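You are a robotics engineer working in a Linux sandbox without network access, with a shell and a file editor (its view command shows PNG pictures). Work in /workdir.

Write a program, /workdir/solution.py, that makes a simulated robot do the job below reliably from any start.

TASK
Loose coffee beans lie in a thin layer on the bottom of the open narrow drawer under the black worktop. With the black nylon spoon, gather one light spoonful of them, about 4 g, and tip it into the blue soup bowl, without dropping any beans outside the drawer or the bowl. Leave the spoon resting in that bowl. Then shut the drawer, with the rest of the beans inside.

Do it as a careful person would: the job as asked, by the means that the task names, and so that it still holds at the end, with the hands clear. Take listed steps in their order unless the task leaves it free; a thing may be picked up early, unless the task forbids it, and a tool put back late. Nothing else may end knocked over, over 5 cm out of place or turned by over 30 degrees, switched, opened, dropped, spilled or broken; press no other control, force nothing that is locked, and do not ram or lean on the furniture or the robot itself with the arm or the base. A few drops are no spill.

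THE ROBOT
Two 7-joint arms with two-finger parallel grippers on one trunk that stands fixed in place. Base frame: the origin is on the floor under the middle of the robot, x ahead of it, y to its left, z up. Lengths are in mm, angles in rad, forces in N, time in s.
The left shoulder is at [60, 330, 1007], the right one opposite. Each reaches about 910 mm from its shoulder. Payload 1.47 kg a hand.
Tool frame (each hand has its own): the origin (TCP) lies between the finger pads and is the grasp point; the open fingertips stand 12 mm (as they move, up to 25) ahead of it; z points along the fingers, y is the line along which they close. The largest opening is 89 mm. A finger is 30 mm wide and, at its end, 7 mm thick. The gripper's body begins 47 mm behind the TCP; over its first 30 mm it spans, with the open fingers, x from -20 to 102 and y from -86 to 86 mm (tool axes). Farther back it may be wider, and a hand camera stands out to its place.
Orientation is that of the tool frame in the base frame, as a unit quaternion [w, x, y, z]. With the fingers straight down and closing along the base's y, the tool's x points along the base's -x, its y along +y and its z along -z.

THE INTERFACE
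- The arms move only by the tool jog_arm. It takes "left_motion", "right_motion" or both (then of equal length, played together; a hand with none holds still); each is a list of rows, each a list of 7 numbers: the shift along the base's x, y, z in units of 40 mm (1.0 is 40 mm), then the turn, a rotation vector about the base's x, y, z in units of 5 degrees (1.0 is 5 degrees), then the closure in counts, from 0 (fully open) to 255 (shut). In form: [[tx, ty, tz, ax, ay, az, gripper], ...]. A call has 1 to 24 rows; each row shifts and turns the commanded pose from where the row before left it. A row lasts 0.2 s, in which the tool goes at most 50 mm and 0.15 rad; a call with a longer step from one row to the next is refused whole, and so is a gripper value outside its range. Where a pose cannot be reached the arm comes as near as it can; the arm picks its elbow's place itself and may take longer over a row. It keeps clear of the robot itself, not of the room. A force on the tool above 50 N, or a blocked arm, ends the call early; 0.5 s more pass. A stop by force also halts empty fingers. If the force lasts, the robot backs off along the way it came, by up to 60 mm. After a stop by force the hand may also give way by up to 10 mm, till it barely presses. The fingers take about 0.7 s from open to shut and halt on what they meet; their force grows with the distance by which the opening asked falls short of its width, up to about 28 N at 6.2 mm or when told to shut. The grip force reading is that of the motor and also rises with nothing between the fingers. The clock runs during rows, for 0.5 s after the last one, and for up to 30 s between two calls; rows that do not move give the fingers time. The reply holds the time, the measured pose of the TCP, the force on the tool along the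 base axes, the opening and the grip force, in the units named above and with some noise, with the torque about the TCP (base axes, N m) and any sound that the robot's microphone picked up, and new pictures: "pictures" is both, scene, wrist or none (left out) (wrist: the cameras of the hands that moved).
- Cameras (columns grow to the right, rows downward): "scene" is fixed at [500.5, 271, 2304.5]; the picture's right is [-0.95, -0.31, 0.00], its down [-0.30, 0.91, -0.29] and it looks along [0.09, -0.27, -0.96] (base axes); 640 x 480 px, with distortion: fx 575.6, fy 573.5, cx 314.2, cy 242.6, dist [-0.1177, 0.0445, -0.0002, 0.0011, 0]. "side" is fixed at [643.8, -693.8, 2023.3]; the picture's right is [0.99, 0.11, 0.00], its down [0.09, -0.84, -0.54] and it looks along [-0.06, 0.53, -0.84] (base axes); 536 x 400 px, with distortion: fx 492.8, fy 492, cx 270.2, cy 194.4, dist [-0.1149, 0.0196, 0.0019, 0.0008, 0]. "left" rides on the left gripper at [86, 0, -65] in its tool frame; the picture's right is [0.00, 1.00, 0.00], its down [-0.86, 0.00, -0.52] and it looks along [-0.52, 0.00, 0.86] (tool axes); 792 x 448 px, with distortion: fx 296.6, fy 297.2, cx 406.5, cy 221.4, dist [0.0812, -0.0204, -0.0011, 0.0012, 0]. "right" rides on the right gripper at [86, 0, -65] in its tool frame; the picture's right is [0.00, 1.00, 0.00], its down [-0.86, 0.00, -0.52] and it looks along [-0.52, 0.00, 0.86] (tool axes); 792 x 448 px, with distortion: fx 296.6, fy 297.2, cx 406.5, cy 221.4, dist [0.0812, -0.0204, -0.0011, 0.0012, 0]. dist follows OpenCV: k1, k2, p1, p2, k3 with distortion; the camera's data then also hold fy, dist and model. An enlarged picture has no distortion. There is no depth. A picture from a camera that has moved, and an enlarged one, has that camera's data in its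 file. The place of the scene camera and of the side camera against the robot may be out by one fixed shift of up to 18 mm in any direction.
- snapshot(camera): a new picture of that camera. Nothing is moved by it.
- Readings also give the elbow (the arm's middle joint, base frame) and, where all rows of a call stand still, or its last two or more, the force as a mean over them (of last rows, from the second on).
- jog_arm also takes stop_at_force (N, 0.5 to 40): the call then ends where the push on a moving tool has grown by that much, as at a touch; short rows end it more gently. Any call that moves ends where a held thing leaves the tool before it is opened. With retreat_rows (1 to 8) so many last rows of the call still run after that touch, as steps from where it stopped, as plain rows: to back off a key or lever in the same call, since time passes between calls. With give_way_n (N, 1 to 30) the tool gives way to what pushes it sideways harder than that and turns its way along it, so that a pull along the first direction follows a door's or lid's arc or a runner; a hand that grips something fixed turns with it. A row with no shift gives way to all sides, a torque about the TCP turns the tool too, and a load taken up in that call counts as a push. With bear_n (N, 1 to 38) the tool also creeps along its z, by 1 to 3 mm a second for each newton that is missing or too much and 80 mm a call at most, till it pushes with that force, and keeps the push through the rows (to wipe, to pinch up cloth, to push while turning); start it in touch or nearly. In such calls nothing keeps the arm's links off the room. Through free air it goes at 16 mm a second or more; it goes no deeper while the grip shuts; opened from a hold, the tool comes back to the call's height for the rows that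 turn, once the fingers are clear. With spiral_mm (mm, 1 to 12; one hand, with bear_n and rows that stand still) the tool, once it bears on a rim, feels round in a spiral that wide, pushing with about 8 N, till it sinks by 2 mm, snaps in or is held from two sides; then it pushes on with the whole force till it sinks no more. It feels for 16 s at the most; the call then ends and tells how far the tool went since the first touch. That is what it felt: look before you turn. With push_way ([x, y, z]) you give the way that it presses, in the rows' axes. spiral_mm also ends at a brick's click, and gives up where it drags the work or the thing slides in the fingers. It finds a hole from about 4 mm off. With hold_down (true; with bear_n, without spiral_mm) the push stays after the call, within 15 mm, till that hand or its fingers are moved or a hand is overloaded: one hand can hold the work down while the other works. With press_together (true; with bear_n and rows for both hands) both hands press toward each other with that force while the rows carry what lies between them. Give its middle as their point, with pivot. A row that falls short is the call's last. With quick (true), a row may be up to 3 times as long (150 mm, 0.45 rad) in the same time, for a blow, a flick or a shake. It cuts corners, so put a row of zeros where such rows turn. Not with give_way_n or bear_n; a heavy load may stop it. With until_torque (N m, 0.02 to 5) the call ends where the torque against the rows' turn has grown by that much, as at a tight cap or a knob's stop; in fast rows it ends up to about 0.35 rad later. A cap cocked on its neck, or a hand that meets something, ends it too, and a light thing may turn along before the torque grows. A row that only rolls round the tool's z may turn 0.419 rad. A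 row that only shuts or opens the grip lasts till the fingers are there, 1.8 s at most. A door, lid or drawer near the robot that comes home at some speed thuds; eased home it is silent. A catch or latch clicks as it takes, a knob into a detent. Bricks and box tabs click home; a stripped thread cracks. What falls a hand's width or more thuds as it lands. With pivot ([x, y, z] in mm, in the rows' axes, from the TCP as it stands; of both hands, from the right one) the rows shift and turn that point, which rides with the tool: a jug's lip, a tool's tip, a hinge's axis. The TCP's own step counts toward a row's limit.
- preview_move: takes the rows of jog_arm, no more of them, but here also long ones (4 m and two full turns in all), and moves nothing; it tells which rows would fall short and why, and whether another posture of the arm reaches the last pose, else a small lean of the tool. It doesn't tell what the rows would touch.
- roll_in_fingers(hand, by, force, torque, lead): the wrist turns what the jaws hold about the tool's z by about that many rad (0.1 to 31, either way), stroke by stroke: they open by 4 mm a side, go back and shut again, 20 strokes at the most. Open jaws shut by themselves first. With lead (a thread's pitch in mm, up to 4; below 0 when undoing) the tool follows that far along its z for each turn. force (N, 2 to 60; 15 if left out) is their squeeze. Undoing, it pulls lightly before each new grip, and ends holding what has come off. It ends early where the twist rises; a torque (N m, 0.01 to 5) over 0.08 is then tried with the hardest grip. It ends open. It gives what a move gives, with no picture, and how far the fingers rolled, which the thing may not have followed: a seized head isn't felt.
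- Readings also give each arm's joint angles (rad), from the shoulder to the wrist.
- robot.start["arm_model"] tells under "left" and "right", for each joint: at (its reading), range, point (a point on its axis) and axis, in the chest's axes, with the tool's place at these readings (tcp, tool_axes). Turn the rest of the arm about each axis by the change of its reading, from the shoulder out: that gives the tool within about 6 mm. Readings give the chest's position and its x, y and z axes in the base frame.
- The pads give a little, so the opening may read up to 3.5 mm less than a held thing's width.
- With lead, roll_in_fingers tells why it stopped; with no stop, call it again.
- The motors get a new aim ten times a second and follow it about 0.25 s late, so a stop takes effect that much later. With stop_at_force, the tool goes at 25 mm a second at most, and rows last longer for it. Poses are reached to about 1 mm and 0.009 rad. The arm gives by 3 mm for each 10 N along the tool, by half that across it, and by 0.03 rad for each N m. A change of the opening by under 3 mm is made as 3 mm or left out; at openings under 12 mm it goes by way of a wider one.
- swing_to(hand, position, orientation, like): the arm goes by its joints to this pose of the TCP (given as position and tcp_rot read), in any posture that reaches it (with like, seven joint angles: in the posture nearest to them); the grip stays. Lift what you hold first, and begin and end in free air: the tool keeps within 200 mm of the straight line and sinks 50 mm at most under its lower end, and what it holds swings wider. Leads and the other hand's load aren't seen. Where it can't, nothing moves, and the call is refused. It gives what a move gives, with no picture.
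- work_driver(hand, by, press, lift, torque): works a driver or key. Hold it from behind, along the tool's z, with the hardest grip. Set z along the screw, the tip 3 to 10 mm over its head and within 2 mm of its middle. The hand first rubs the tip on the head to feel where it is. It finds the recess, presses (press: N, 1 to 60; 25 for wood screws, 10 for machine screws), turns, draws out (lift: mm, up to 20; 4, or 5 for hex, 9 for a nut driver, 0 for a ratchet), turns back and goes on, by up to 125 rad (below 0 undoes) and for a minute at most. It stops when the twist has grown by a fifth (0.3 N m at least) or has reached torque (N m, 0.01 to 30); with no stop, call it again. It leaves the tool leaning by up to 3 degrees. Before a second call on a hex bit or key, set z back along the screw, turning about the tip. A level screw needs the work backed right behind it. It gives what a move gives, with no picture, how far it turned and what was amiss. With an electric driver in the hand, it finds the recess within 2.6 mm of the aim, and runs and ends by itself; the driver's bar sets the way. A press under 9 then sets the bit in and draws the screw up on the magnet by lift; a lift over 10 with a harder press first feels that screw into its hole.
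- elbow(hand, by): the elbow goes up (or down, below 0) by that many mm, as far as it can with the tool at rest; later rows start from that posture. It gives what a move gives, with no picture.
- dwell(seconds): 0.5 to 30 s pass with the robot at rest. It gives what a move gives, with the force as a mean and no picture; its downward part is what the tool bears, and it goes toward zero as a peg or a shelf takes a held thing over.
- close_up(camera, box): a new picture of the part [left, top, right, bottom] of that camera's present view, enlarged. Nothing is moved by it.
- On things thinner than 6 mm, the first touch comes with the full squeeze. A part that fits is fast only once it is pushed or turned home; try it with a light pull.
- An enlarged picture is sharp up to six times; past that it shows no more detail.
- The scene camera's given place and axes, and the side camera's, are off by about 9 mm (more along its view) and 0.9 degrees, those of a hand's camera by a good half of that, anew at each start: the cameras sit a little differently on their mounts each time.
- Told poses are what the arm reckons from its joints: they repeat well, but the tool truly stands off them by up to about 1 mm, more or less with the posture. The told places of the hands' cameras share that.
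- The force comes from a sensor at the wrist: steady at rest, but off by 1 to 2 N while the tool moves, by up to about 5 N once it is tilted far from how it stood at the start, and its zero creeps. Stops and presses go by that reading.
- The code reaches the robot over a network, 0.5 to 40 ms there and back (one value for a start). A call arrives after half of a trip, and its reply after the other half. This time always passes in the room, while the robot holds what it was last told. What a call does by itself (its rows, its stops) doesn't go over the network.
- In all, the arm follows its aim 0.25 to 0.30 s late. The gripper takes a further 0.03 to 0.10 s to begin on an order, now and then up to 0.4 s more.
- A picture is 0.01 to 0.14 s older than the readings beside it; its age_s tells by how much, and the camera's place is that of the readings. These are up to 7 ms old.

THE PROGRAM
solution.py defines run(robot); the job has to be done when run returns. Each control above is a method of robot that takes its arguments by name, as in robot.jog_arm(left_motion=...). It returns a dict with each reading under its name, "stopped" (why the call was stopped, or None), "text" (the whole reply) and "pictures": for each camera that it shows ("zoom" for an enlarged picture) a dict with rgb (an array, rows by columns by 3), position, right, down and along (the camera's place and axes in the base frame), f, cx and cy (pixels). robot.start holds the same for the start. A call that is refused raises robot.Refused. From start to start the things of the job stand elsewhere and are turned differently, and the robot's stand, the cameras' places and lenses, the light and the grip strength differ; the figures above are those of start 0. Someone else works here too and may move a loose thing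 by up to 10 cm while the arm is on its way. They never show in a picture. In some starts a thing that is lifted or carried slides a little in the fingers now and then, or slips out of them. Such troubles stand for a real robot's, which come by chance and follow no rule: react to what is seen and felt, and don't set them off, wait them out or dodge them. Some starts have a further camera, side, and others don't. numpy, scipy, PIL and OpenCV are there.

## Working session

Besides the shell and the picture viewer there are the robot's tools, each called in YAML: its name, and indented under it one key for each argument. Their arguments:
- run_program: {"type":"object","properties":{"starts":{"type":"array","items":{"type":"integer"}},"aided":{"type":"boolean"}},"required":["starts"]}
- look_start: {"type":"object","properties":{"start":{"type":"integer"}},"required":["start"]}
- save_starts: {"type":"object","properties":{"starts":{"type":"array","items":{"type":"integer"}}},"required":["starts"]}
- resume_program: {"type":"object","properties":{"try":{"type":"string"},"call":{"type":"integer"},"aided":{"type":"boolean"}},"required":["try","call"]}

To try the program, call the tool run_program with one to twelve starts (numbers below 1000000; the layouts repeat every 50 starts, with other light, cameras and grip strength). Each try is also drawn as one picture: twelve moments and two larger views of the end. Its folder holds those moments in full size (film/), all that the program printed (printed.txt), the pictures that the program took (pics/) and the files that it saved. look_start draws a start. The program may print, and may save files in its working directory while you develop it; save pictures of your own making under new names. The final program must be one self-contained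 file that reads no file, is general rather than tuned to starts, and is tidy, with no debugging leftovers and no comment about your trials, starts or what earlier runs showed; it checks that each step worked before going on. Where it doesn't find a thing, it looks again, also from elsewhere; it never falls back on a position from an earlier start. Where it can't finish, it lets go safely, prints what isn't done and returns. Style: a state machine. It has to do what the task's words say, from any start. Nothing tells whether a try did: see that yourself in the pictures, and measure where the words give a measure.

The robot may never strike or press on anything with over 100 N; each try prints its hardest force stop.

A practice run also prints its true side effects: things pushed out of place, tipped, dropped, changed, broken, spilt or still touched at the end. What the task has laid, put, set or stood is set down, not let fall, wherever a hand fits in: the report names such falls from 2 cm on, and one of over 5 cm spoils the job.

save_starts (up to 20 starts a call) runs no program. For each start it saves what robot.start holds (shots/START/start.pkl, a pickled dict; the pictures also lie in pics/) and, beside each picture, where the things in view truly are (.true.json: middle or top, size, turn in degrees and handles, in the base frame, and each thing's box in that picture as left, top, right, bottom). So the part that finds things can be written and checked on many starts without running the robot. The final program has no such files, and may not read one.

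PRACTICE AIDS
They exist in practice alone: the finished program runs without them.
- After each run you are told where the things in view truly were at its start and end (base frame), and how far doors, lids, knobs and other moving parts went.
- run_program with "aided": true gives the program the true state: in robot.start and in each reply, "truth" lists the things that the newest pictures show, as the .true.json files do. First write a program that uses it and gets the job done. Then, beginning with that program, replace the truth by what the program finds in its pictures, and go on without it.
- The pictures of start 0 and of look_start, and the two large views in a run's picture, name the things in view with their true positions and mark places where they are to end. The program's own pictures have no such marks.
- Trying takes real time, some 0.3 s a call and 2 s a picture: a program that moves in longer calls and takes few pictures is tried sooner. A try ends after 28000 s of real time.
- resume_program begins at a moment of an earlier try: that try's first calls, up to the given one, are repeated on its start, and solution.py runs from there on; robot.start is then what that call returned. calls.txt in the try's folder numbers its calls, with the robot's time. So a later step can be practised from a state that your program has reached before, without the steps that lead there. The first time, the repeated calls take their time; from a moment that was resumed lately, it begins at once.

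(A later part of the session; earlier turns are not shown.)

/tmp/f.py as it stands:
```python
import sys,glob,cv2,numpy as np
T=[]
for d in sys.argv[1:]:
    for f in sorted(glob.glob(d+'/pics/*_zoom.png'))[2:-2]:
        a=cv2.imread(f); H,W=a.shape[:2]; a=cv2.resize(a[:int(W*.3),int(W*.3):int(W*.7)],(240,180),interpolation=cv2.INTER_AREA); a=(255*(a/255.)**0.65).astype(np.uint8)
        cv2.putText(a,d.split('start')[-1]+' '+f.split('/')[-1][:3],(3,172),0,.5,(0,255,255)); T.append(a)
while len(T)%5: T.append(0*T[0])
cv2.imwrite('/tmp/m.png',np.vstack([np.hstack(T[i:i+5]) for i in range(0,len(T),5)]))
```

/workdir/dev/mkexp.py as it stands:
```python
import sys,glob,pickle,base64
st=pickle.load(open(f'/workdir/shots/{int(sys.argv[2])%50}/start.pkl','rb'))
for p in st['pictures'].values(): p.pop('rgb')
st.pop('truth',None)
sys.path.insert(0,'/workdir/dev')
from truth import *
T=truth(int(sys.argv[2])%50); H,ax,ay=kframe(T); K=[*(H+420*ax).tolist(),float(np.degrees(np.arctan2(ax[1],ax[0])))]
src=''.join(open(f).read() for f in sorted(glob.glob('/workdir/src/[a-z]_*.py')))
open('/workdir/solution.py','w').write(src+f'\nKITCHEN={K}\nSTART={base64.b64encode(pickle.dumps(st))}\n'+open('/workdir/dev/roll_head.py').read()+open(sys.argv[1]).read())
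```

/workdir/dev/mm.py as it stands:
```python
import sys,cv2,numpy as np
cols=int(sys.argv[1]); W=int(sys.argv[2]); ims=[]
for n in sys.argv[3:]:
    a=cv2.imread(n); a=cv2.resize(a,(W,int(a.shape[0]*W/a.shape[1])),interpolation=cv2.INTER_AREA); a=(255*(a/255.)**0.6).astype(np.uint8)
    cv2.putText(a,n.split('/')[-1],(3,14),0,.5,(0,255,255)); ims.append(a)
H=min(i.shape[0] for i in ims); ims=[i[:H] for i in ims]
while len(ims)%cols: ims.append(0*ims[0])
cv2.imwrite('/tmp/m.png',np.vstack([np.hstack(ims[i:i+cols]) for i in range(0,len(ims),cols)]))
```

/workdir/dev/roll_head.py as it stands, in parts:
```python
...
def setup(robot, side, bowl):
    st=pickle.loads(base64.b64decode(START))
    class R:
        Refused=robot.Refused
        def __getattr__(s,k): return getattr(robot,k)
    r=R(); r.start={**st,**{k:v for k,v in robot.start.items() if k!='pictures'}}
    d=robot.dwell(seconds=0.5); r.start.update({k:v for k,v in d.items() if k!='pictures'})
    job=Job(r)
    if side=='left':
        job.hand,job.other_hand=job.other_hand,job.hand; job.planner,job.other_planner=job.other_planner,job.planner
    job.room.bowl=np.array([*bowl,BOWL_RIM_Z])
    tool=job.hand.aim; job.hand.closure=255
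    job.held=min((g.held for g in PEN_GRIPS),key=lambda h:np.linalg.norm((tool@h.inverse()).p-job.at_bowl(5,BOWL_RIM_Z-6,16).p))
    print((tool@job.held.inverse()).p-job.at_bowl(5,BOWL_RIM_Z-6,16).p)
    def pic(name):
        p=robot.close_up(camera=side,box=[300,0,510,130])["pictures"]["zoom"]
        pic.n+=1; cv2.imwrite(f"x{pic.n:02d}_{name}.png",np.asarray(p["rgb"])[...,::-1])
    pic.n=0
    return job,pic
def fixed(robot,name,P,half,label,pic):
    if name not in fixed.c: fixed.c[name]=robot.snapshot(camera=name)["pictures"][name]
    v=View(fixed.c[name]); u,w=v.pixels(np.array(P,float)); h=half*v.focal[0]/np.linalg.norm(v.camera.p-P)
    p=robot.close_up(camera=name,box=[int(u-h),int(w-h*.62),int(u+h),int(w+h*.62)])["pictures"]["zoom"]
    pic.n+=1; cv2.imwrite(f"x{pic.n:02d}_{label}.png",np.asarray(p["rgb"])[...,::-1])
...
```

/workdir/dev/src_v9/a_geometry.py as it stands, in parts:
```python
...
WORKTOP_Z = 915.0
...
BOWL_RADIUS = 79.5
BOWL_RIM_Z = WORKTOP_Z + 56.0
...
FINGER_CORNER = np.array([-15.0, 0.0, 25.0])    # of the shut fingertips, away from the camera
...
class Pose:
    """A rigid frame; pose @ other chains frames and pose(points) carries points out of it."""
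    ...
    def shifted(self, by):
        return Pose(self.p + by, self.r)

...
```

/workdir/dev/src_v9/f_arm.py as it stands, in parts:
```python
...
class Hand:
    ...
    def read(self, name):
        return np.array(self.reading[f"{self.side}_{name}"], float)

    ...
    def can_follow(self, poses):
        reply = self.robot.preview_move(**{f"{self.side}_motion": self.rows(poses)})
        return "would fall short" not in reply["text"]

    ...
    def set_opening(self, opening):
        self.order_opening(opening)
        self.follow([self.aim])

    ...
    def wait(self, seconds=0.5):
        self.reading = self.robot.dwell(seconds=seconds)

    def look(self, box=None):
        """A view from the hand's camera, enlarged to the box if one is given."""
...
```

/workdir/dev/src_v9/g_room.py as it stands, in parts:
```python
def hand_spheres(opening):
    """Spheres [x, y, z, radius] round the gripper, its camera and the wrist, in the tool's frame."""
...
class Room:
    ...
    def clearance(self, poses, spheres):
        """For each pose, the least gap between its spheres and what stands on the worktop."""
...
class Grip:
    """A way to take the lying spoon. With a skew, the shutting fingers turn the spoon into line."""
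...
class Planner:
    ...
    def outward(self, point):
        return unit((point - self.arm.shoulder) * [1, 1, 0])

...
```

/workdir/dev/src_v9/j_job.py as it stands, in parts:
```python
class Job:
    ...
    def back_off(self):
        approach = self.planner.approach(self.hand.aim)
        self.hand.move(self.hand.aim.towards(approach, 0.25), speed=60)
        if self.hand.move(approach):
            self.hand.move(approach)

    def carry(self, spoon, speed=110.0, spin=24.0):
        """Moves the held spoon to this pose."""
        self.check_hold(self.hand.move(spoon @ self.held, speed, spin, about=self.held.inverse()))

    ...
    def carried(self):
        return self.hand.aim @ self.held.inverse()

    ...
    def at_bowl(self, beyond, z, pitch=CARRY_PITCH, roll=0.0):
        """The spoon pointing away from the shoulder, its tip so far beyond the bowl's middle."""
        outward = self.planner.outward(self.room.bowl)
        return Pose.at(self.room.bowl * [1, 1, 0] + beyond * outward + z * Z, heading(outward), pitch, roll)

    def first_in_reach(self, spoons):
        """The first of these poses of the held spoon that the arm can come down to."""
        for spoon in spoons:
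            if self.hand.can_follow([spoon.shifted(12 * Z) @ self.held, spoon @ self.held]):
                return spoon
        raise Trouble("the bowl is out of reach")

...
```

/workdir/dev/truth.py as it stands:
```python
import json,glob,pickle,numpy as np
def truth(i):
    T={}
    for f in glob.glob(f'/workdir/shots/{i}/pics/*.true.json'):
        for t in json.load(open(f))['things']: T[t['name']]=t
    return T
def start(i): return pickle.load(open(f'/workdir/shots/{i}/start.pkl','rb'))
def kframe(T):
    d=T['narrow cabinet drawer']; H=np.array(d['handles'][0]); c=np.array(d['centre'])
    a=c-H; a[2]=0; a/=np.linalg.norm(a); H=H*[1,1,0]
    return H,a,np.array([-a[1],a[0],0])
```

View /tmp/m.png

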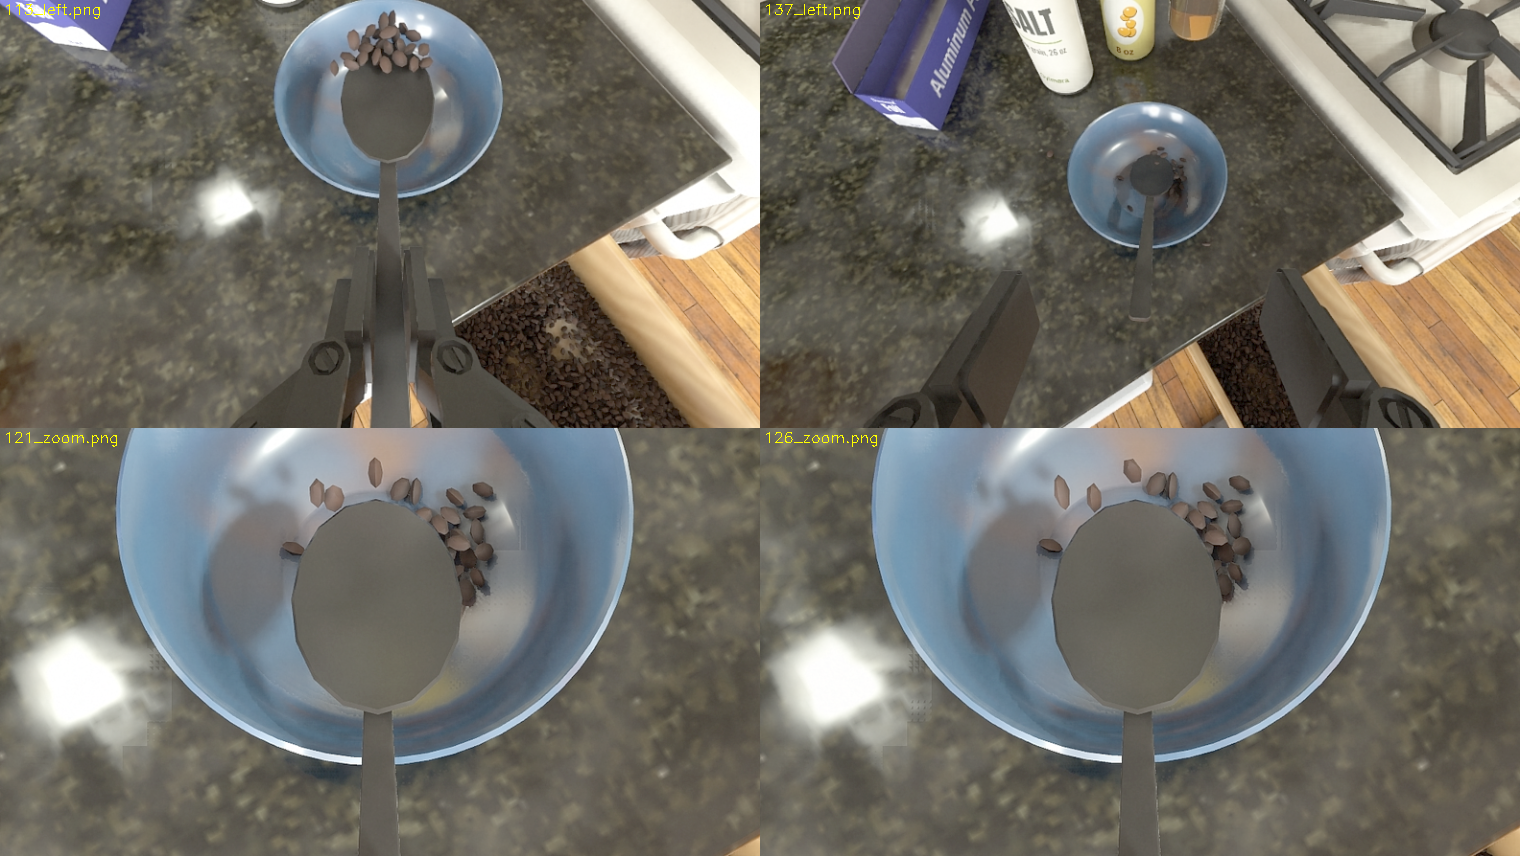

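```bash
cd /workdir && ls -lt dev/*.py | head -30 | awk '{print $8,$9}' | tr '\n' ' '; for f in r1 r2 r3 r4 r5 r6 r7 r8 r9 m1 m2 m3 m4; do echo "## $f"; head -c 1300 dev/$f.py; done
```

```text
15:13 dev/mm.py 14:50 dev/final_v9.py 14:25 dev/elog.py 14:23 dev/k1.py 14:15 dev/k2.py 13:33 dev/final_v8.py 13:32 dev/thin.py 11:30 dev/final_v7.py 10:39 dev/mkj.py 10:39 dev/j1.py 10:38 dev/insp.py 10:36 dev/mkexp.py 10:36 dev/roll_head.py 10:11 dev/r9.py 10:00 dev/r8.py 09:54 dev/r7.py 09:37 dev/r6.py 09:32 dev/r5.py 09:29 dev/r4.py 08:53 dev/mkprobe.py 08:53 dev/stray.py 08:42 dev/r3.py 08:42 dev/r2.py 08:38 dev/r1.py 08:38 dev/xs.py 08:14 dev/probe_spot.py 08:14 dev/after.py 08:14 dev/spot.py 07:59 dev/final_v6.py 07:05 dev/fin.py ## r1
def run(robot):
    job,pic=setup(robot,'left',(801,-47))
    low=job.carried; pic('start')
    for roll in (45,65,80,95,110):
        g=low@Pose(r=turn(X,roll))
        if not job.hand.can_follow([g@job.held]): print('no',roll); break
        job.carry(g,70,22); pic(f'roll{roll}')
        if roll==65: job.hand.wait(3); pic('wait')
    job.carry(low); pic('back')
## r2
def run(robot):
    job,pic=setup(robot,'left',(801,-47))
    low=job.carried
    for roll in (55,-30,-45,-65):
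        g=low@Pose(r=turn(X,roll))
        if not job.hand.can_follow([g@job.held]): print('no',roll); break
        job.carry(g,70,22); pic(f'roll{roll}')
    job.carry(low); pic('back')
    for p in (30,40,50,60):
        g=job.at_bowl(-10,BOWL_RIM_Z-12,p)
        if not job.hand.can_follow([g@job.held]): print('no pitch',p); break
        job.carry(g,70,22); pic(f'pitch{p}')
## r3
def run(robot):
    job,pic=setup(robot,'left',(801,-47))
    low=job.carried
    g=low@Pose(r=turn(X,55)); job.carry(g,70,22); pic('roll55')
    job.carry(low); pic('back')
    for name,v in (('x',X),('y',Y),('z',Z)):
        for amp in (6,14):
            a,b=(low@Pose(s*amp*v+(14*Z if name=='z' else 0))@job.held for s in (1,-1))
            print(job.hand.follow([a,b,a,b,a,b,low@job.held]),job.hand.reading['t']); pic(f'shake {name}{amp}')
## r4
def run(robot):
    job,pic=setup(robot,SIDE,BOWL)
    low=job.carried
    def twisted(phi,e,beyond):
        level=job.at_bowl(beyond,BOWL_RIM_Z-8,e-40)
        return Pose(level.p,(level@job.held@Pose(r=turn(Z,phi))@job.held.inverse()).r)
    print(job.hand.read('joint angles'))
    for phi in (45,70,90,110,130,150):
        g=twisted(phi,56-phi*18/150,5-phi*20/150)
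        if not job.hand.can_follow([g@job.held]): print('no',phi); break
        job.carry(g,70,22); pic(f'phi{phi} pitch {np.degrees(np.arcsin(-g.r[2,0])):.0f}')
        print(phi,(-g.r[2]).round(2),job.hand.read('joint angles'))
    job.carry(twisted(70,48,-5)); job.carry(low); pic('back')
## r5
def run(robot):
    job,pic=setup(robot,SIDE,BOWL)
    low=job.carried
    def twisted(phi,e,beyond):
        level=job.at_bowl(beyond,BOWL_RIM_Z-6,e-40)
        return Pose(level.p,(level@job.held@Pose(r=turn(Z,phi))@job.held.inverse()).r)
    for phi,e,p in SEQ:
        g=twisted(phi,e,0)
        if not job.hand.can_follow([job.carried.towards(g,.5)@job.held,g@job.held]): print('no',phi,e); continue
        job.carry(g,90,30)
        if p: pic(f'{phi} {e} g '+' '.join('%.1f'%v for v in -g.r[2]))
        print(phi,e,job.hand.read('joint angles')[4:])
    job.carry(low); pic('back')
## r6
def run(robot):
    job,pic=setup(robot,SIDE,BOWL)
    laid=job.at_bowl(2 - BOWL_RADIUS, BOWL_RIM_Z + 9, 24) @ Pose(133 * X)
    for h in (12,8,6,4,3,2,1,0):
        job.carry(laid.shifted(h*Z),50 if h==12 else 3); job.hand.wait(); pic(f'h{h} f'+str(job.hand.read('contact_force')))
        fixed(robot,'side',laid(-15*X),70,f'h{h}',pic)
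## r7
def run(robot):
    job,pic=setup(robot,SIDE,BOWL); hand=job.hand
    for r in RS:
        g=job.at_bowl(r,WORKTOP_Z+17,PITCH)
        if not hand.can_follow([g@job.held]): print('no',r); continue
        job.carry(g,50); hand.wait(); f0=hand.read('contact_force')[2]
        for k in range(14):
            job.carry(job.carried.shifted(-Z),5)
            if hand.read('contact_force')[2]-f0>1.2: break
        print(r,'tip z',job.carried.p[2]-WORKTOP_Z,hand.read('contact_force'),hand.read('torque'))
        pic(f'r{r}'); fixed(robot,'side',job.carried(-15*X),70,f'r{r}',pic)
        job.carry(g,20)
    laid=job.at_bowl(2 - BOWL_RADIUS, BOWL_RIM_Z + 9, 25) @ Pose(INSIDE * X)
    job.carry(laid.shifted(8*Z),30); job.carry(laid,12); print('middle',laid(-100*X))
    pic('laid'); fixed(robot,'side',laid(-15*X),70,'laid',pic)
    hand.set_opening(Grip.opening); hand.wait(2)
    pic('free'); fixed(robot,'side',laid(-15*X),70,'free',pic)
## r8
def run(robot):
    job,pic=setup(robot,SIDE,BOWL); hand=job.hand
    low=job.carried
    def twisted(phi,e,beyond,z=BOWL_RIM_Z-6):
        level=job.at_bowl(beyond,z,e-40)
        return Pose(level.p,(level@job.held@Pose(r=turn(Z,phi))@job.held.inverse()).r)
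    job.carry(twisted(PHI/2,48,0),90,30); job.carry(twisted(PHI,E,0),90,30)
    for z in ZS:
        g=twisted(PHI,E,10,WORKTOP_Z+z); job.carry(g,30 if z==ZS[0] else 6)
        if SWEEP:
            side=unit(np.cross(g.r[:,2],Z))
            for s in (1,-1,0): job.carry(g.shifted(s*SWEEP*side),40)
        pic(f'z{z} '+str(hand.read('contact_force')))
    job.carry(twisted(PHI,E,0),40); pic('up')
    job.carry(twisted(PHI/2,48,0),90,30); job.carry(low,90,30); pic('back')
## r9
def run(robot):
    job,pic=setup(robot,SIDE,BOWL); hand=job.hand
    for r,z,p in ((22,22,27),(22,11,29),(28,11,27.5),(32,11,26.5),(35,11,26),(38,11.3,25.3),(41,12,24.6),(44,13.3,24)):
        job.carry(job.at_bowl(r,WORKTOP_Z+z,p),40 if z>20 else 12); pic(f'r{r} '+str(hand.read('contact_force')))
## m1
exec(open('dev/base.py').read())
L=lambda n:pickle.load(open(f'runs/002_start0/{n}.pkl','rb'))
d1,d2,d3,d4,b1=map(L,['d1','d2','d3','d4','b1'])
ax=unit([216,24,0]); lat=np.array([-ax[1],ax[0],0]); H=np.array([228,-187,0])
f=lambda P:np.array([(P-H)@ax,(P-H)@lat,P[2]])
for n,a,b in [('panel inner top R',(308.5,115),(53,110)),('panel inner top L',(714,66.5),(463,69)),('panel outer top R',(307,100),(52,94)),('panel out top L',(712,49),(461,52.5)),
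 ('box outer top R',(367.5,130),(163,127)),('box outer top L',(614,101),(411.5,103)),('box inner top R',(383,146),(180,143)),('box inner top L',(601,118),(401,121)),('floor R',(387,160),(233,159)),('floor L',(557,140),(402,142))]:
    P=triang([(d3,a),(d4,b)]); print(n,P,f(P))
for z in (715,720,725,730):
    print(z,[f(P) for P in onplane(d2,[(367,370),(498,365)],z)])
for uv in [(1068-792,677-448),(1400-792,645-448)]:
    print(f(onplane(b1,[uv],915)[0]))
## m2
exec(open('dev/base.py').read()); exec(open('dev/truth.py').read())
for i in range(20):
    T=truth(i); H,a,l=kframe(T); f=lambda P:np.array([(np.array(P)-H)@a-415,(np.array(P)-H)@l]).round()
    sp=T['nylon spoon']; y=np.radians(sp['yaw']); d=np.array([-np.sin(y),np.cos(y),0]); c=np.array(sp['centre'])
    r=(c-[60,330,0])[:2]; ang=np.degrees(np.arctan2(r[0]*d[1]-r[1]*d[0],r@d[:2])); b=np.array(T['soup bowl']['centre'])
    print(i,'yawK %5.1f'%np.degrees(np.arctan2(a[1],a[0])),'H',H[:2],'spoon',f(c),'tip',f(c+100*d),'end',f(c-100*d),'bowl',f(b),'dL %.0f ang %.0f'%(np.linalg.norm(r),ang),'bowl dL %.0f dR %.0f'%(np.linalg.norm((b-[60,330,0])[:2]),np.linalg.norm((b-[60,-330,0])[:2])))
T=truth(0); H,a,l=kframe(T)
for n,P in dict(salt=[999,-19,0],pepper=[1081,-27,0],foil=[1121,94,0],spray=[1015,-116,0],oil=[1013,-211,0]).items(): print(n,f(P))
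## m3
exec(open('dev/base.py').read()); exec(open('dev/truth.py').read()); exec(open('dev/kin.py').read())
s=start(0); print([k for k in s]) 
A={h:Arm(s,h) for h in('left','right')}
d=pickle.load(open('runs/002_start0/s2.pkl','rb'))['state']
for h in A:
    q=d[h+'_joint angles']; p,R,P,_=A[h].fk(q); print(q,p,d[h+'_position'],P[0,3],d[h+'_elbow'])
    print(A[h].fk(np.zeros(7))[2],A[h].fk(np.zeros(7))[3],A[h].fk(np.zeros(7))[:2])
def spoonR(az,pitch,roll=0):
    return rot([0,0,1],az)@rot([0,1,0],pitch)@rot([1,0,0],roll)
def grasp(alpha):
    a=np.radians(alpha); return toolR([np.cos(a),0,-np.sin(a)],[np.sin(a),0,np.cos(a)])
rng=np.random.default_rng(0)
for i in (0,7,15,5,18):
    T=truth(i); H,a,l=kframe(T); az=np.degrees(np.arctan2(a[1],a[0]))
    for h in A:
      for st,pit in((220,22),(380,22),(380,0)):
        S=spoonR(az,pit); tip=H+a*st+[0,0,750]; p=tip-150*S[:,0]; R=S@grasp(45)
        seeds=rng.uniform(-1,1,(40,7))*[1.5,1,1.5,.5,1.5,1,1]+[0,0,0,1,0,.5,0]
        q,e=A[h].ik(p,R,seeds,60,rest=lambda q:-(q-[0,0,0,1,0,.5,0])*[.3,1,1,0,1,.3,.3]); ok=e<1
        c=np.abs((q-[0,0,0,1,0,.5,0])*[.3,1,1,0,1,.3,.3]).sum(1)+100*~ok; k=c.argmin()
        print(i,h,st,pit,ok.sum(),q[k],'elbow',A[h].fk(q[k])[2][0,3].round(),'wrist',A[h].fk(q[k])[2][0,5].round())
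## m4
exec(open('dev/base.py').read())
L=lambda n:pickle.load(open(f'runs/003_start6/{n}.pkl','rb'))
S=spoonR(48,0); c=np.array([781,243,915.])
ims=[]
for n,z in(('a1z',8),('a2',8),('a2z',8),('a4',8)):
    p=L(n); u,v=np.meshgrid(np.arange(-110,110,1/6),np.arange(32,-32,-1/6))
    P=c+u.ravel()[:,None]*S[:,0]+v.ravel()[:,None]*S[:,1]+[0,0,z]
    uv=project(p,P).reshape(*u.shape,2).astype(np.float32)
    im=cv2.remap(p['rgb'],uv[...,0],uv[...,1],cv2.INTER_CUBIC)[...,::-1].copy()
    for x in range(-100,101,10): cv2.line(im,((x+110)*6,0),((x+110)*6,8),(0,255,255)); cv2.putText(im,str(x),((x+110)*6-10,20),0,.4,(0,255,255))
    for y in range(-30,31,10): cv2.line(im,(0,(32-y)*6),(8,(32-y)*6),(0,255,255))
    ims.append(im)
cv2.imwrite('pics/a.png',np.vstack(ims[1:3]))
p=pickle.load(open('runs/002_start0/s2z.pkl','rb')); print(p['position'])
S=spoonR(108,0); c=np.array([861,111,915.])
for n,uv,y in(('end near top',(132,285),8),('end near bot',(132,256),8),('neck top',(485,226),4.5),('neck bot',(485,204),4.5)):
  for sg in (1,):
    r=rays(p,[uv])[0]; o=p['position']; t=(y*sg-(o-c)@S[:,1])/(r@S[:,1]); print(n,(o+t*r-c)@S)
```

```bash
cd /workdir && cat dev/j1.py dev/insp.py dev/xs.py; sed -n 18,60p src/a_geometry.py; ls runs/102_start744134/pics | head -8; cat > dev/n1.py <<'E'
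def run(robot):
    job,pic=setup(robot,'left',(785,-126)); hand=job.hand
    # take the bowl's place as the program saw it
    low=job.carried; out=job.planner.outward(low.p); job.room.bowl=low.p*[1,1,0]-5*out+BOWL_RIM_Z*Z; print(job.room.bowl,low.p,np.degrees(np.arcsin(-low.r[2,0])))
    def both(n):
        p=robot.close_up(camera='left',box=[250,0,560,190])["pictures"]["zoom"]; pic.n+=1; cv2.imwrite(f"x{pic.n:02d}_{n}.png",np.asarray(p["rgb"])[...,::-1])
        fixed(robot,CAM,job.room.bowl-35*Z,75,n,pic); print(n,hand.read('contact_force'),job.carried.p-WORKTOP_Z*Z,(job.carried.p-job.room.bowl)@out)
    def leaning(pitch, inside):
        spoon = job.at_bowl(2 - BOWL_RADIUS, BOWL_RIM_Z + 9, pitch) @ Pose(inside * X)
        return spoon.shifted(max(BOWL_RIM_Z + 3 - (spoon @ job.held)(FINGER_CORNER)[2], 0) * Z)
    laid = job.first_in_reach(itertools.starmap(leaning, job.LAY_STYLES)); print(np.degrees(np.arcsin(-laid.r[2,0])))
    both('start')
    job.carry(laid.shifted(12 * Z), 50); both('plus12')
    job.carry(laid, 12); both('laid')
    hand.set_opening(Grip.opening); both('open')
    hand.wait(2); both('later')
    job.back_off(); hand.look()
CAM='side'
E
ls runs/102_start744134/pics | grep -q side || sed -i "s/^CAM=.*/CAM='scene'/" dev/n1.py; tail -1 dev/n1.py; python3 dev/mkexp.py dev/n1.py 744134
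```

```text
STYLES={
 'A':lambda s,e:([[s-10,30,28],[s,15,28],[s+30,-2,28],[e,-2,28],[e+16,3,14],[e+20,30,8],[min(e+20,-35),70,4]],[3,6,(e-s-30)/6,8,7,6]),
 'B':lambda s,e:([[s-35,30,48],[s-25,14,48],[s+25,0,48],[s+32,0,28],[e,-1,28],[e+16,3,14],[e+20,30,8],[min(e+20,-35),70,4]],[3,10,8,(e-s-30)/6,8,7,6]),
}
def scooping(self,spot,stroke):
    (start,lane)=spot
    keys,rows=STYLES[STYLE](start,start+30+stroke); keys=np.array(keys,float); rows=np.cumsum([0]+rows)
    steps=np.linspace(0,rows[-1],int(rows[-1])+1)
    path=np.transpose([np.interp(steps,rows,c) for c in keys.T])
    spoons=[self.at(p[0],lane+(p[3] if len(p)>3 else 0),DRAWER_FLOOR_Z+p[1],p[2]) for p in path]
    n=int(rows[-4])+1
    return spoons[:n],spoons[n:]
Room.scooping=scooping
class Exp(Job):
    n=0
    def pic(self,name):
        p=self.robot.close_up(camera=self.hand.side,box=[300,0,510,130])["pictures"]["zoom"]
        self.n+=1; cv2.imwrite(f"x{self.n:02d}_{name}.png",np.asarray(p["rgb"])[...,::-1])
    def judge_heap(self):
        top=self.room.at(-28,0,WORKTOP_Z+40)
        self.carry(top,60,12); g=heap_grams(self.look_at_dish()[0]); print('heap',round(g,1))
        self.carry(self.room.at(-60,0,825),110); self.carry(self.room.at(-100,0,785,55),90,25); self.carry(self.room.at(-60,0,850,16))
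        self.loaded=False
        mid=self.room.at(-80,0,890,16)
        for roll in (0,90,0,-90):
            goal=mid@Pose(r=turn(X,roll))
            if self.hand.can_follow([goal@self.held]): self.carry(goal,130,30)
            else: print('no roll',roll)
        self.carry(mid,130,30); self.carry(top); self.pic(f'{STYLE} {g:.1f}g'); self.look_at_dish()
        if self.scoops>=4: return None
        self.carry(self.room.at(-70,0,830,8))
        return self.scoop
def run(robot): Exp(robot).run()
import cv2,glob,numpy as np,sys
d=sys.argv[1]
z=sorted(glob.glob(d+'/pics/*zoom.png')+glob.glob(d+'/pics/*left.png')+glob.glob(d+'/pics/*right.png'))[-6:]
t=[cv2.resize((255*(cv2.imread(f)/255.)**.7).astype(np.uint8),(700,460)) for f in z]
cv2.imwrite('/tmp/a.png',np.vstack([np.hstack(t[i:i+2]) for i in range(0,len(t),2)]))
import sys,glob,cv2,numpy as np
t=[]
for d in sys.argv[1:]:
    for f in sorted(glob.glob(d+'/x*.png')):
        a=cv2.resize(cv2.imread(f),(315,195),interpolation=cv2.INTER_AREA); a=(255*(a/255.)**.7).astype(np.uint8)
        cv2.putText(a,f.split('/')[-1][:-4],(3,190),0,.5,(0,255,255)); t.append(a)
    while len(t)%4: t.append(0*t[0])
cv2.imwrite('/tmp/b.png',np.vstack([np.hstack(t[i:i+4]) for i in range(0,len(t),4)]))
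WANTED_GRAMS = 4.0
WANTED_AREA = 1720.0        # square mm within the outline of a heap of this weight, as the hand's camera sees it
HEAP_COVER = 0.76           # beans that cover less of their outline than this lie too thinly to count in full

# The kitchen's frame has its origin on the floor under the worktop's front edge, on
# the drawer's middle line; x points into the cabinet and y to the left.
WORKTOP_Z = 915.0
DRAWER_HALF_WIDTH = 97.0
DRAWER_WALL_Z = 827.0
DRAWER_FLOOR_Z = 735.0
BEANS_Z = 745.0
PANEL_DEPTH = 32.0          # from the drawer's inner front to the face of its panel
USUAL_OPENING = 370.0       # of the drawer's inner front from the edge, where the search for the edge begins
PANEL_SHUT_X = 18.0

BOWL_RADIUS = 79.5
BOWL_RIM_Z = WORKTOP_Z + 56.0
BOWL_WALL_LEAN = 20.0

# The spoon's frame has its origin at the dish's tip, level with the rim; x points from
# the handle towards the tip.
SPOON_LENGTH = 200.0
SPOON_HEIGHT = 8.0
DISH_LENGTH = 75.0
DISH_WIDTH = 50.0
DISH_MIDDLE = np.array([-DISH_LENGTH / 2, 0.0, 0.0])
PEN_FROM_TIP = 138.0        # where the fingers hold the handle for scooping
CARRY_Z = WORKTOP_Z + 92.0
CARRY_PITCH = 4.0           # beans run off the dish's rear when it leans back
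SCOOP_PITCH = 28.0
SCOOP_SPOTS = ((-165, 32), (-165, -32), (-100, 32), (-100, -32))

CAMERA_PLACE = np.array([86.0, 0.0, -65.0])
CAMERA_AXES = np.array([[0, 1, 0], [-0.8558, 0, -0.5173], [-0.5173, 0, 0.8558]])
FINGER_CORNER = np.array([-15.0, 0.0, 25.0])    # of the shut fingertips, away from the camera
FINGERTIP_GAP = 0.6
FULL_OPENING = 89.0
X, Y, Z = np.eye(3)


class Trouble(Exception):
    """A step that cannot be finished."""

000_left.json
000_left.png
000_right.json
000_right.png
000_scene.json
000_scene.png
000_side.json
000_side.png
CAM='side'
```

resume_program:
  try: "runs/102_start744134"
  call: 103

```text
start 744134: the program ran to its end; ended at 209 s after 20 calls; force stops 0; side effects: none; picture: runs/103_start744134/film.png
truly, at the start (base frame, mm): nylon spoon middle [781.0, 290.0, 919.0], turned 149.0 degrees; narrow cabinet drawer middle [410.0, -173.0, 767.0], slid to 420.0 (shut 0.0, open 430.0); soup bowl middle [785.0, -126.0, 943.0], turned 46.0 degrees
truly, at the end (base frame, mm): nylon spoon middle [744.0, -104.0, 962.0], turned -121.0 degrees; narrow cabinet drawer middle [410.0, -173.0, 767.0], slid to 420.0 (shut 0.0, open 430.0); soup bowl middle [785.0, -126.0, 943.0], turned 46.0 degrees; sea salt canister middle [982.0, -126.0, 1023.0], turned -136.0 degrees; spray can cap middle [981.0, -224.0, 1144.0], turned -134.0 degrees; cooking spray can middle [981.0, -224.0, 1021.0], turned -134.0 degrees
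truly, parts that move: narrow cabinet drawer slides from 0 (shut) to 430 (open) mm: 420 at the start, 420 to 420 on the way, 420 at the end; dishwasher cycle button slides from 0 (shut) to 2 (open) mm: -0 at the start, -0 to -0 on the way, -0 at the end; dishwasher dry button slides from 0 (shut) to 2 (open) mm: -0 at the start, -0 to -0 on the way, -0 at the end; dishwasher start button slides from 0 (shut) to 2 (open) mm: -0 at the start, -0 to -0 on the way, -0 at the end; front left burner knob turns from 0 (shut) to 200 (open) degrees: 0 at the start, 0 to 0 on the way, 0 at the end; foil box lid turns from 0 (shut) to 130 (open) degrees: 58 at the start, 58 to 58 on the way, 58 at the end; sign slider slides from 0 (shut) to 88 (open) mm: -0 at the start, -0 to -0 on the way, -0 at the end; back left burner knob turns from 0 (shut) to 200 (open) degrees: 0 at the start, 0 to 0 on the way, 0 at the end
[-3.27738319 -0.40744698 -0.72857185]
[ 781.72910307 -126.3971585   971.        ] [ 785.95547639 -129.06881877  964.27142815] 16.75506137862726
24.000000000000004
start [ 0.8  0.2 -1. ] [ 785.95547639 -129.06881877   49.27142815] 4.999999999999979
plus12 [ 0.7  0.6 -0.8] [ 807.33954251 -142.58654556   29.00507612] 30.298364001826844
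laid [ 0.9 -0.1  1.5] [ 807.33954251 -142.58654556   17.00507612] 30.298364001826844
open [ 0.3  0.3 -0.8] [ 807.33954251 -142.58654556   17.00507612] 30.298364001826844
later [ 0.3  0.1 -0.8] [ 807.33954251 -142.58654556   17.00507612] 30.298364001826844
```

```bash
cd /workdir && python3 dev/mm.py 4 390 runs/103_start744134/x*.png $(ls runs/103_start744134/pics/*left.png | tail -1)
```

```text
(no output)
```

View /tmp/m.png

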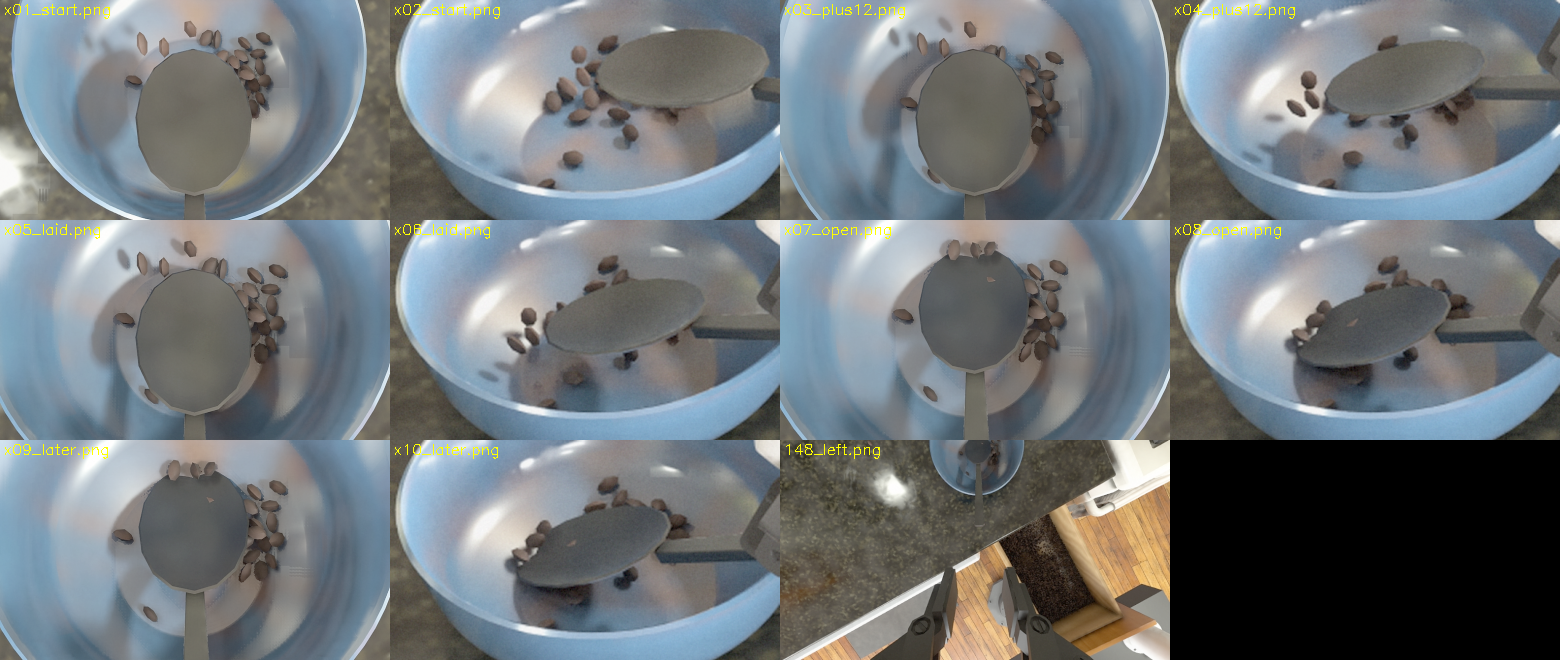

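```bash
cd /workdir && cat > dev/n2.py <<'E'
def run(robot):
    job,pic=setup(robot,'left',(785,-126)); hand=job.hand
    low=job.carried; pic('start')
    for r,z,p,roll in ((15,22,0,0),(15,50,-12,0),(15,75,-24,0),(15,75,-24,45),(15,75,-24,-45)):
        g=job.at_bowl(r,BOWL_RIM_Z+z,p,roll)
        if not hand.can_follow([g@job.held]): print('no',p,roll); continue
        c=job.room.clearance([g@job.held],hand_spheres(20)[8:]).min()
        if c<8: print('tight',p,roll,c); continue
        job.carry(g,70,22); pic(f'p{p} roll{roll} c{c:.0f}')
    job.carry(job.at_bowl(15,BOWL_RIM_Z+40,0)); job.carry(low); pic('back')
E
python3 dev/mkexp.py dev/n2.py 744134
```

```text
(no output)
```

resume_program:
  try: "runs/102_start744134"
  call: 103

```text
start 744134: the program crashed; ended at 198 s after 3 calls; force stops 0; side effects: pan spoon is still touched; picture: runs/104_start744134/film.png
truly, at the start (base frame, mm): nylon spoon middle [781.0, 290.0, 919.0], turned 149.0 degrees; narrow cabinet drawer middle [410.0, -173.0, 767.0], slid to 420.0 (shut 0.0, open 430.0); soup bowl middle [785.0, -126.0, 943.0], turned 46.0 degrees
truly, at the end (base frame, mm): nylon spoon middle [705.0, -76.0, 990.0], turned -123.0 degrees; narrow cabinet drawer middle [410.0, -173.0, 767.0], slid to 420.0 (shut 0.0, open 430.0); soup bowl middle [785.0, -126.0, 943.0], turned 46.0 degrees; sea salt canister middle [982.0, -126.0, 1023.0], turned -136.0 degrees; cooking spray can middle [981.0, -224.0, 1021.0], turned -134.0 degrees; spray can cap middle [981.0, -224.0, 1144.0], turned -134.0 degrees; oil bottle middle [963.0, -317.0, 1021.0], turned -84.0 degrees; peppercorn jar middle [1061.0, -147.0, 985.0], turned -94.0 degrees; lid middle [963.0, -317.0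, 1121.0], turned -84.0 degrees
truly, parts that move: narrow cabinet drawer slides from 0 (shut) to 430 (open) mm: 420 at the start, 420 to 420 on the way, 420 at the end
[-3.40339249 -0.29204997 -0.57725594]
Traceback (most recent call last):
  File "solution.py", line 1608, in run
    c=job.room.clearance([g@job.held],hand_spheres(20)[8:]).min()
      ~~~~~~~~~~~~~~~~~~^^^^^^^^^^^^^^^^^^^^^^^^^^^^^^^^^^^
  File "solution.py", line 733, in clearance
    x, y, z = self.kitchen.inverse()(self.bowl)
              ^^^^^^^^^^^^^^^^^^^^
AttributeError: 'NoneType' object has no attribute 'inverse'
```

```bash
cd /workdir && sed -i "s/^    job.room.bowl=np.array(\[\*bowl,BOWL_RIM_Z\])/&; job.room.kitchen=Pose.at(KITCHEN[:3],KITCHEN[3])/" dev/roll_head.py && python3 dev/mkexp.py dev/n2.py 744134
```

```text
(no output)
```

resume_program:
  try: "runs/102_start744134"
  call: 103

```text
start 744134: the program ran to its end; ended at 217 s after 20 calls; force stops 0; side effects: pan spoon is still touched; picture: runs/105_start744134/film.png
truly, at the start (base frame, mm): nylon spoon middle [781.0, 290.0, 919.0], turned 149.0 degrees; narrow cabinet drawer middle [410.0, -173.0, 767.0], slid to 420.0 (shut 0.0, open 430.0); soup bowl middle [785.0, -126.0, 943.0], turned 46.0 degrees
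truly, at the end (base frame, mm): nylon spoon middle [705.0, -77.0, 989.0], turned -123.0 degrees; narrow cabinet drawer middle [410.0, -173.0, 767.0], slid to 420.0 (shut 0.0, open 430.0); soup bowl middle [785.0, -126.0, 943.0], turned 46.0 degrees; sea salt canister middle [982.0, -126.0, 1023.0], turned -136.0 degrees; cooking spray can middle [981.0, -224.0, 1021.0], turned -134.0 degrees; spray can cap middle [981.0, -224.0, 1144.0], turned -134.0 degrees; oil bottle middle [963.0, -317.0, 1021.0], turned -84.0 degrees; peppercorn jar middle [1061.0, -147.0, 985.0], turned -94.0 degrees; lid middle [963.0, -317.0, 1121.0], turned -84.0 degrees
truly, parts that move: narrow cabinet drawer slides from 0 (shut) to 430 (open) mm: 420 at the start, 420 to 420 on the way, 420 at the end; foil box lid turns from 0 (shut) to 130 (open) degrees: 58 at the start, 58 to 58 on the way, 58 at the end
[-3.40339249 -0.29204997 -0.57725594]
```

```bash
cd /workdir && python3 dev/xs.py $(ls -d runs/* | tail -1)
```

```text
(no output)
```

View /tmp/b.png

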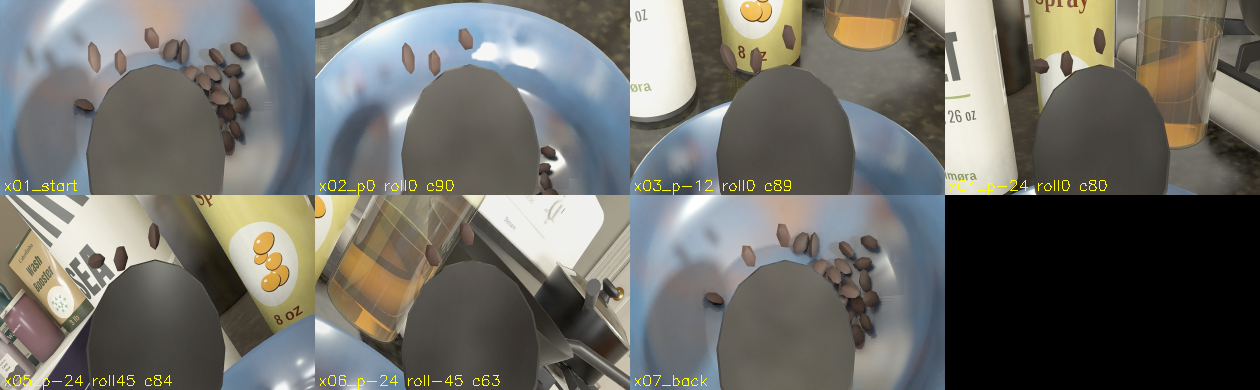

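```bash
cd /workdir && for d in runs/0[5-8]*; do n=$(ls $d/x*.png 2>/dev/null | wc -l); [ $n -gt 0 ] && echo "$d $n $(ls $d/x*.png | head -2 | sed 's#.*/##' | cut -c1-14| tr '\n' ' ')"; done; python3 dev/xs.py $(dirname "$(ls runs/0*/x01_r22*.png | tail -1)")
```

```text
runs/062_start763454 8 x01_start.png x02_roll45.png 
runs/063_start763454 8 x01_start.png x02_roll45.png 
runs/064_start763454 6 x01_roll55.png x02_roll-30.pn 
runs/065_start763454 8 x01_roll55.png x02_back.png 
runs/073_start763454 7 x01_phi45 pitc x02_phi70 pitc 
runs/074_start763454 13 x01_140 30 g 0 x02_140 18 g 0 
runs/075_start39 16 x01_h12 f[-0.1 x02_h12.png 
runs/076_start39 12 x01_r24.png x02_r24.png 
runs/077_start763454 8 x01_z28 [-0.6  x02_z24 [-0.3  
runs/078_start763454 8 x01_z28 [ 0.   x02_z24 [-0.2  
runs/079_start763454 8 x01_r22 [-0.3  x02_r22 [-0.4  
runs/080_start325 8 x01_r22 [ 0.4  x02_r22 [ 0.8  
runs/081_start1039 8 x01_r22 [ 0.7  x02_r22 [ 0.8  
runs/083_start11 4 x01_A 6.4g.png x02_A 4.3g.png 
runs/083_start15 4 x01_A 4.5g.png x02_A 2.4g.png 
runs/083_start25 4 x01_A 4.5g.png x02_A 2.8g.png 
runs/083_start325 4 x01_A 3.2g.png x02_A 1.0g.png 
runs/084_start11 4 x01_B 4.5g.png x02_B 3.2g.png 
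runs/084_start15 4 x01_B 6.4g.png x02_B 2.9g.png 
runs/084_start25 4 x01_B 5.4g.png x02_B 5.2g.png 
runs/084_start325 4 x01_B 5.7g.png x02_B 6.9g.png 
```

View /tmp/b.png

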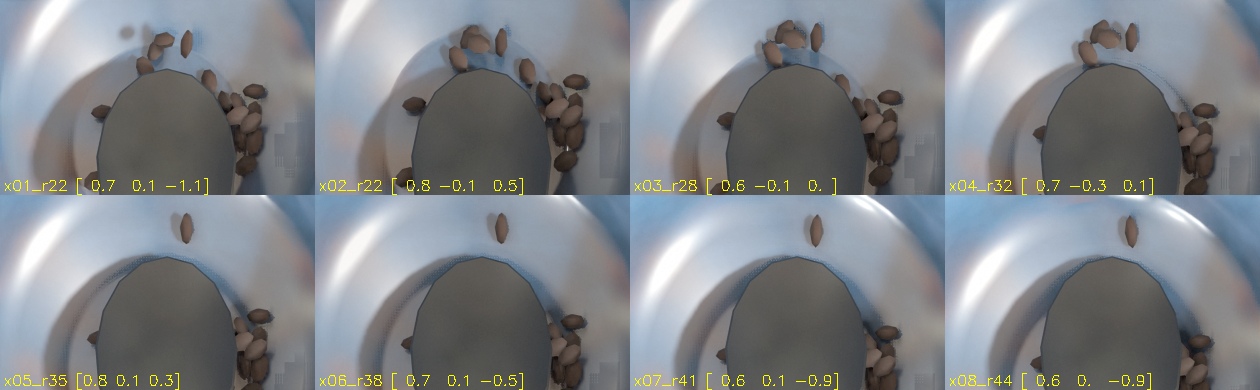

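```bash
cd /workdir && cat > dev/n3.py <<'E'
def run(robot):
    job,pic=setup(robot,'left',(785,-126)); hand=job.hand
    def both(n):
        pic(n); fixed(robot,'side',job.room.bowl-35*Z,75,n,pic); print(n,hand.read('contact_force'),hand.read('torque'))
    for pitch in (29,28,27,26,25,24):
        laid=job.at_bowl(2 - BOWL_RADIUS, BOWL_RIM_Z + 9, pitch) @ Pose(116 * X)
        if hand.can_follow([laid.shifted(12*Z)@job.held,laid@job.held]): break
    print(pitch,laid.p[2]-WORKTOP_Z,(laid@job.held)(FINGER_CORNER)[2]-BOWL_RIM_Z,'middle',laid(-100*X))
    job.carry(laid.shifted(12 * Z), 50); both('plus12')
    job.carry(laid, 12); both('laid')
    hand.set_opening(Grip.opening); both('open')
    hand.wait(5); both('later')
    job.back_off()
E
python3 dev/mkexp.py dev/n3.py 744134
```

```text
(no output)
```

resume_program:
  try: "runs/102_start744134"
  call: 103

```text
start 744134: the program ran to its end; ended at 212 s after 17 calls; force stops 0; side effects: none; picture: runs/106_start744134/film.png
truly, at the start (base frame, mm): nylon spoon middle [781.0, 290.0, 919.0], turned 149.0 degrees; narrow cabinet drawer middle [410.0, -173.0, 767.0], slid to 420.0 (shut 0.0, open 430.0); soup bowl middle [785.0, -126.0, 943.0], turned 46.0 degrees
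truly, at the end (base frame, mm): nylon spoon middle [739.0, -99.0, 965.0], turned -128.0 degrees; narrow cabinet drawer middle [410.0, -173.0, 767.0], slid to 420.0 (shut 0.0, open 430.0); soup bowl middle [784.0, -127.0, 943.0], turned 46.0 degrees; sea salt canister middle [982.0, -126.0, 1023.0], turned -136.0 degrees; spray can cap middle [981.0, -224.0, 1144.0], turned -134.0 degrees; cooking spray can middle [981.0, -224.0, 1021.0], turned -134.0 degrees; lid middle [963.0, -317.0, 1121.0], turned -84.0 degrees
truly, parts that move: narrow cabinet drawer slides from 0 (shut) to 430 (open) mm: 420 at the start, 420 to 420 on the way, 420 at the end; foil box lid turns from 0 (shut) to 130 (open) degrees: 58 at the start, 58 to 58 on the way, 58 at the end
[-3.40339249 -0.29204997 -0.57725594]
29 8.76208405142495 13.193625812587925 middle [731.23753222 -92.19733959 972.24304608]
plus12 [ 0.3  0.2 -0.9] [-0.05  0.   -0.01]
laid [ 1.4 -0.6  0.8] [-0.14 -0.03 -0.04]
open [ 0.1  0.4 -0.5] [-0.08 -0.02 -0.01]
later [ 0.   0.6 -0.6] [-0.11 -0.03 -0.02]
```

```bash
cd /workdir && python3 dev/xs.py $(ls -d runs/* | tail -1)
```

```text
(no output)
```

View /tmp/b.png

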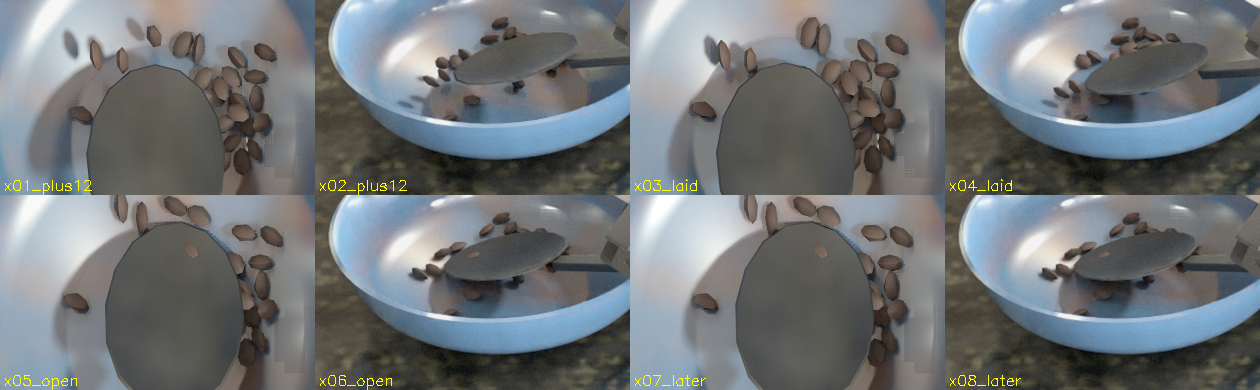

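```bash
cd /workdir && cp dev/final_v9.py solution.py && python3 dev/mm.py 8 190 runs/083*/x*.png runs/084*/x*.png runs/063*/x*.png runs/073*/x*.png runs/064*/x*.png
```

```text
(no output)
```

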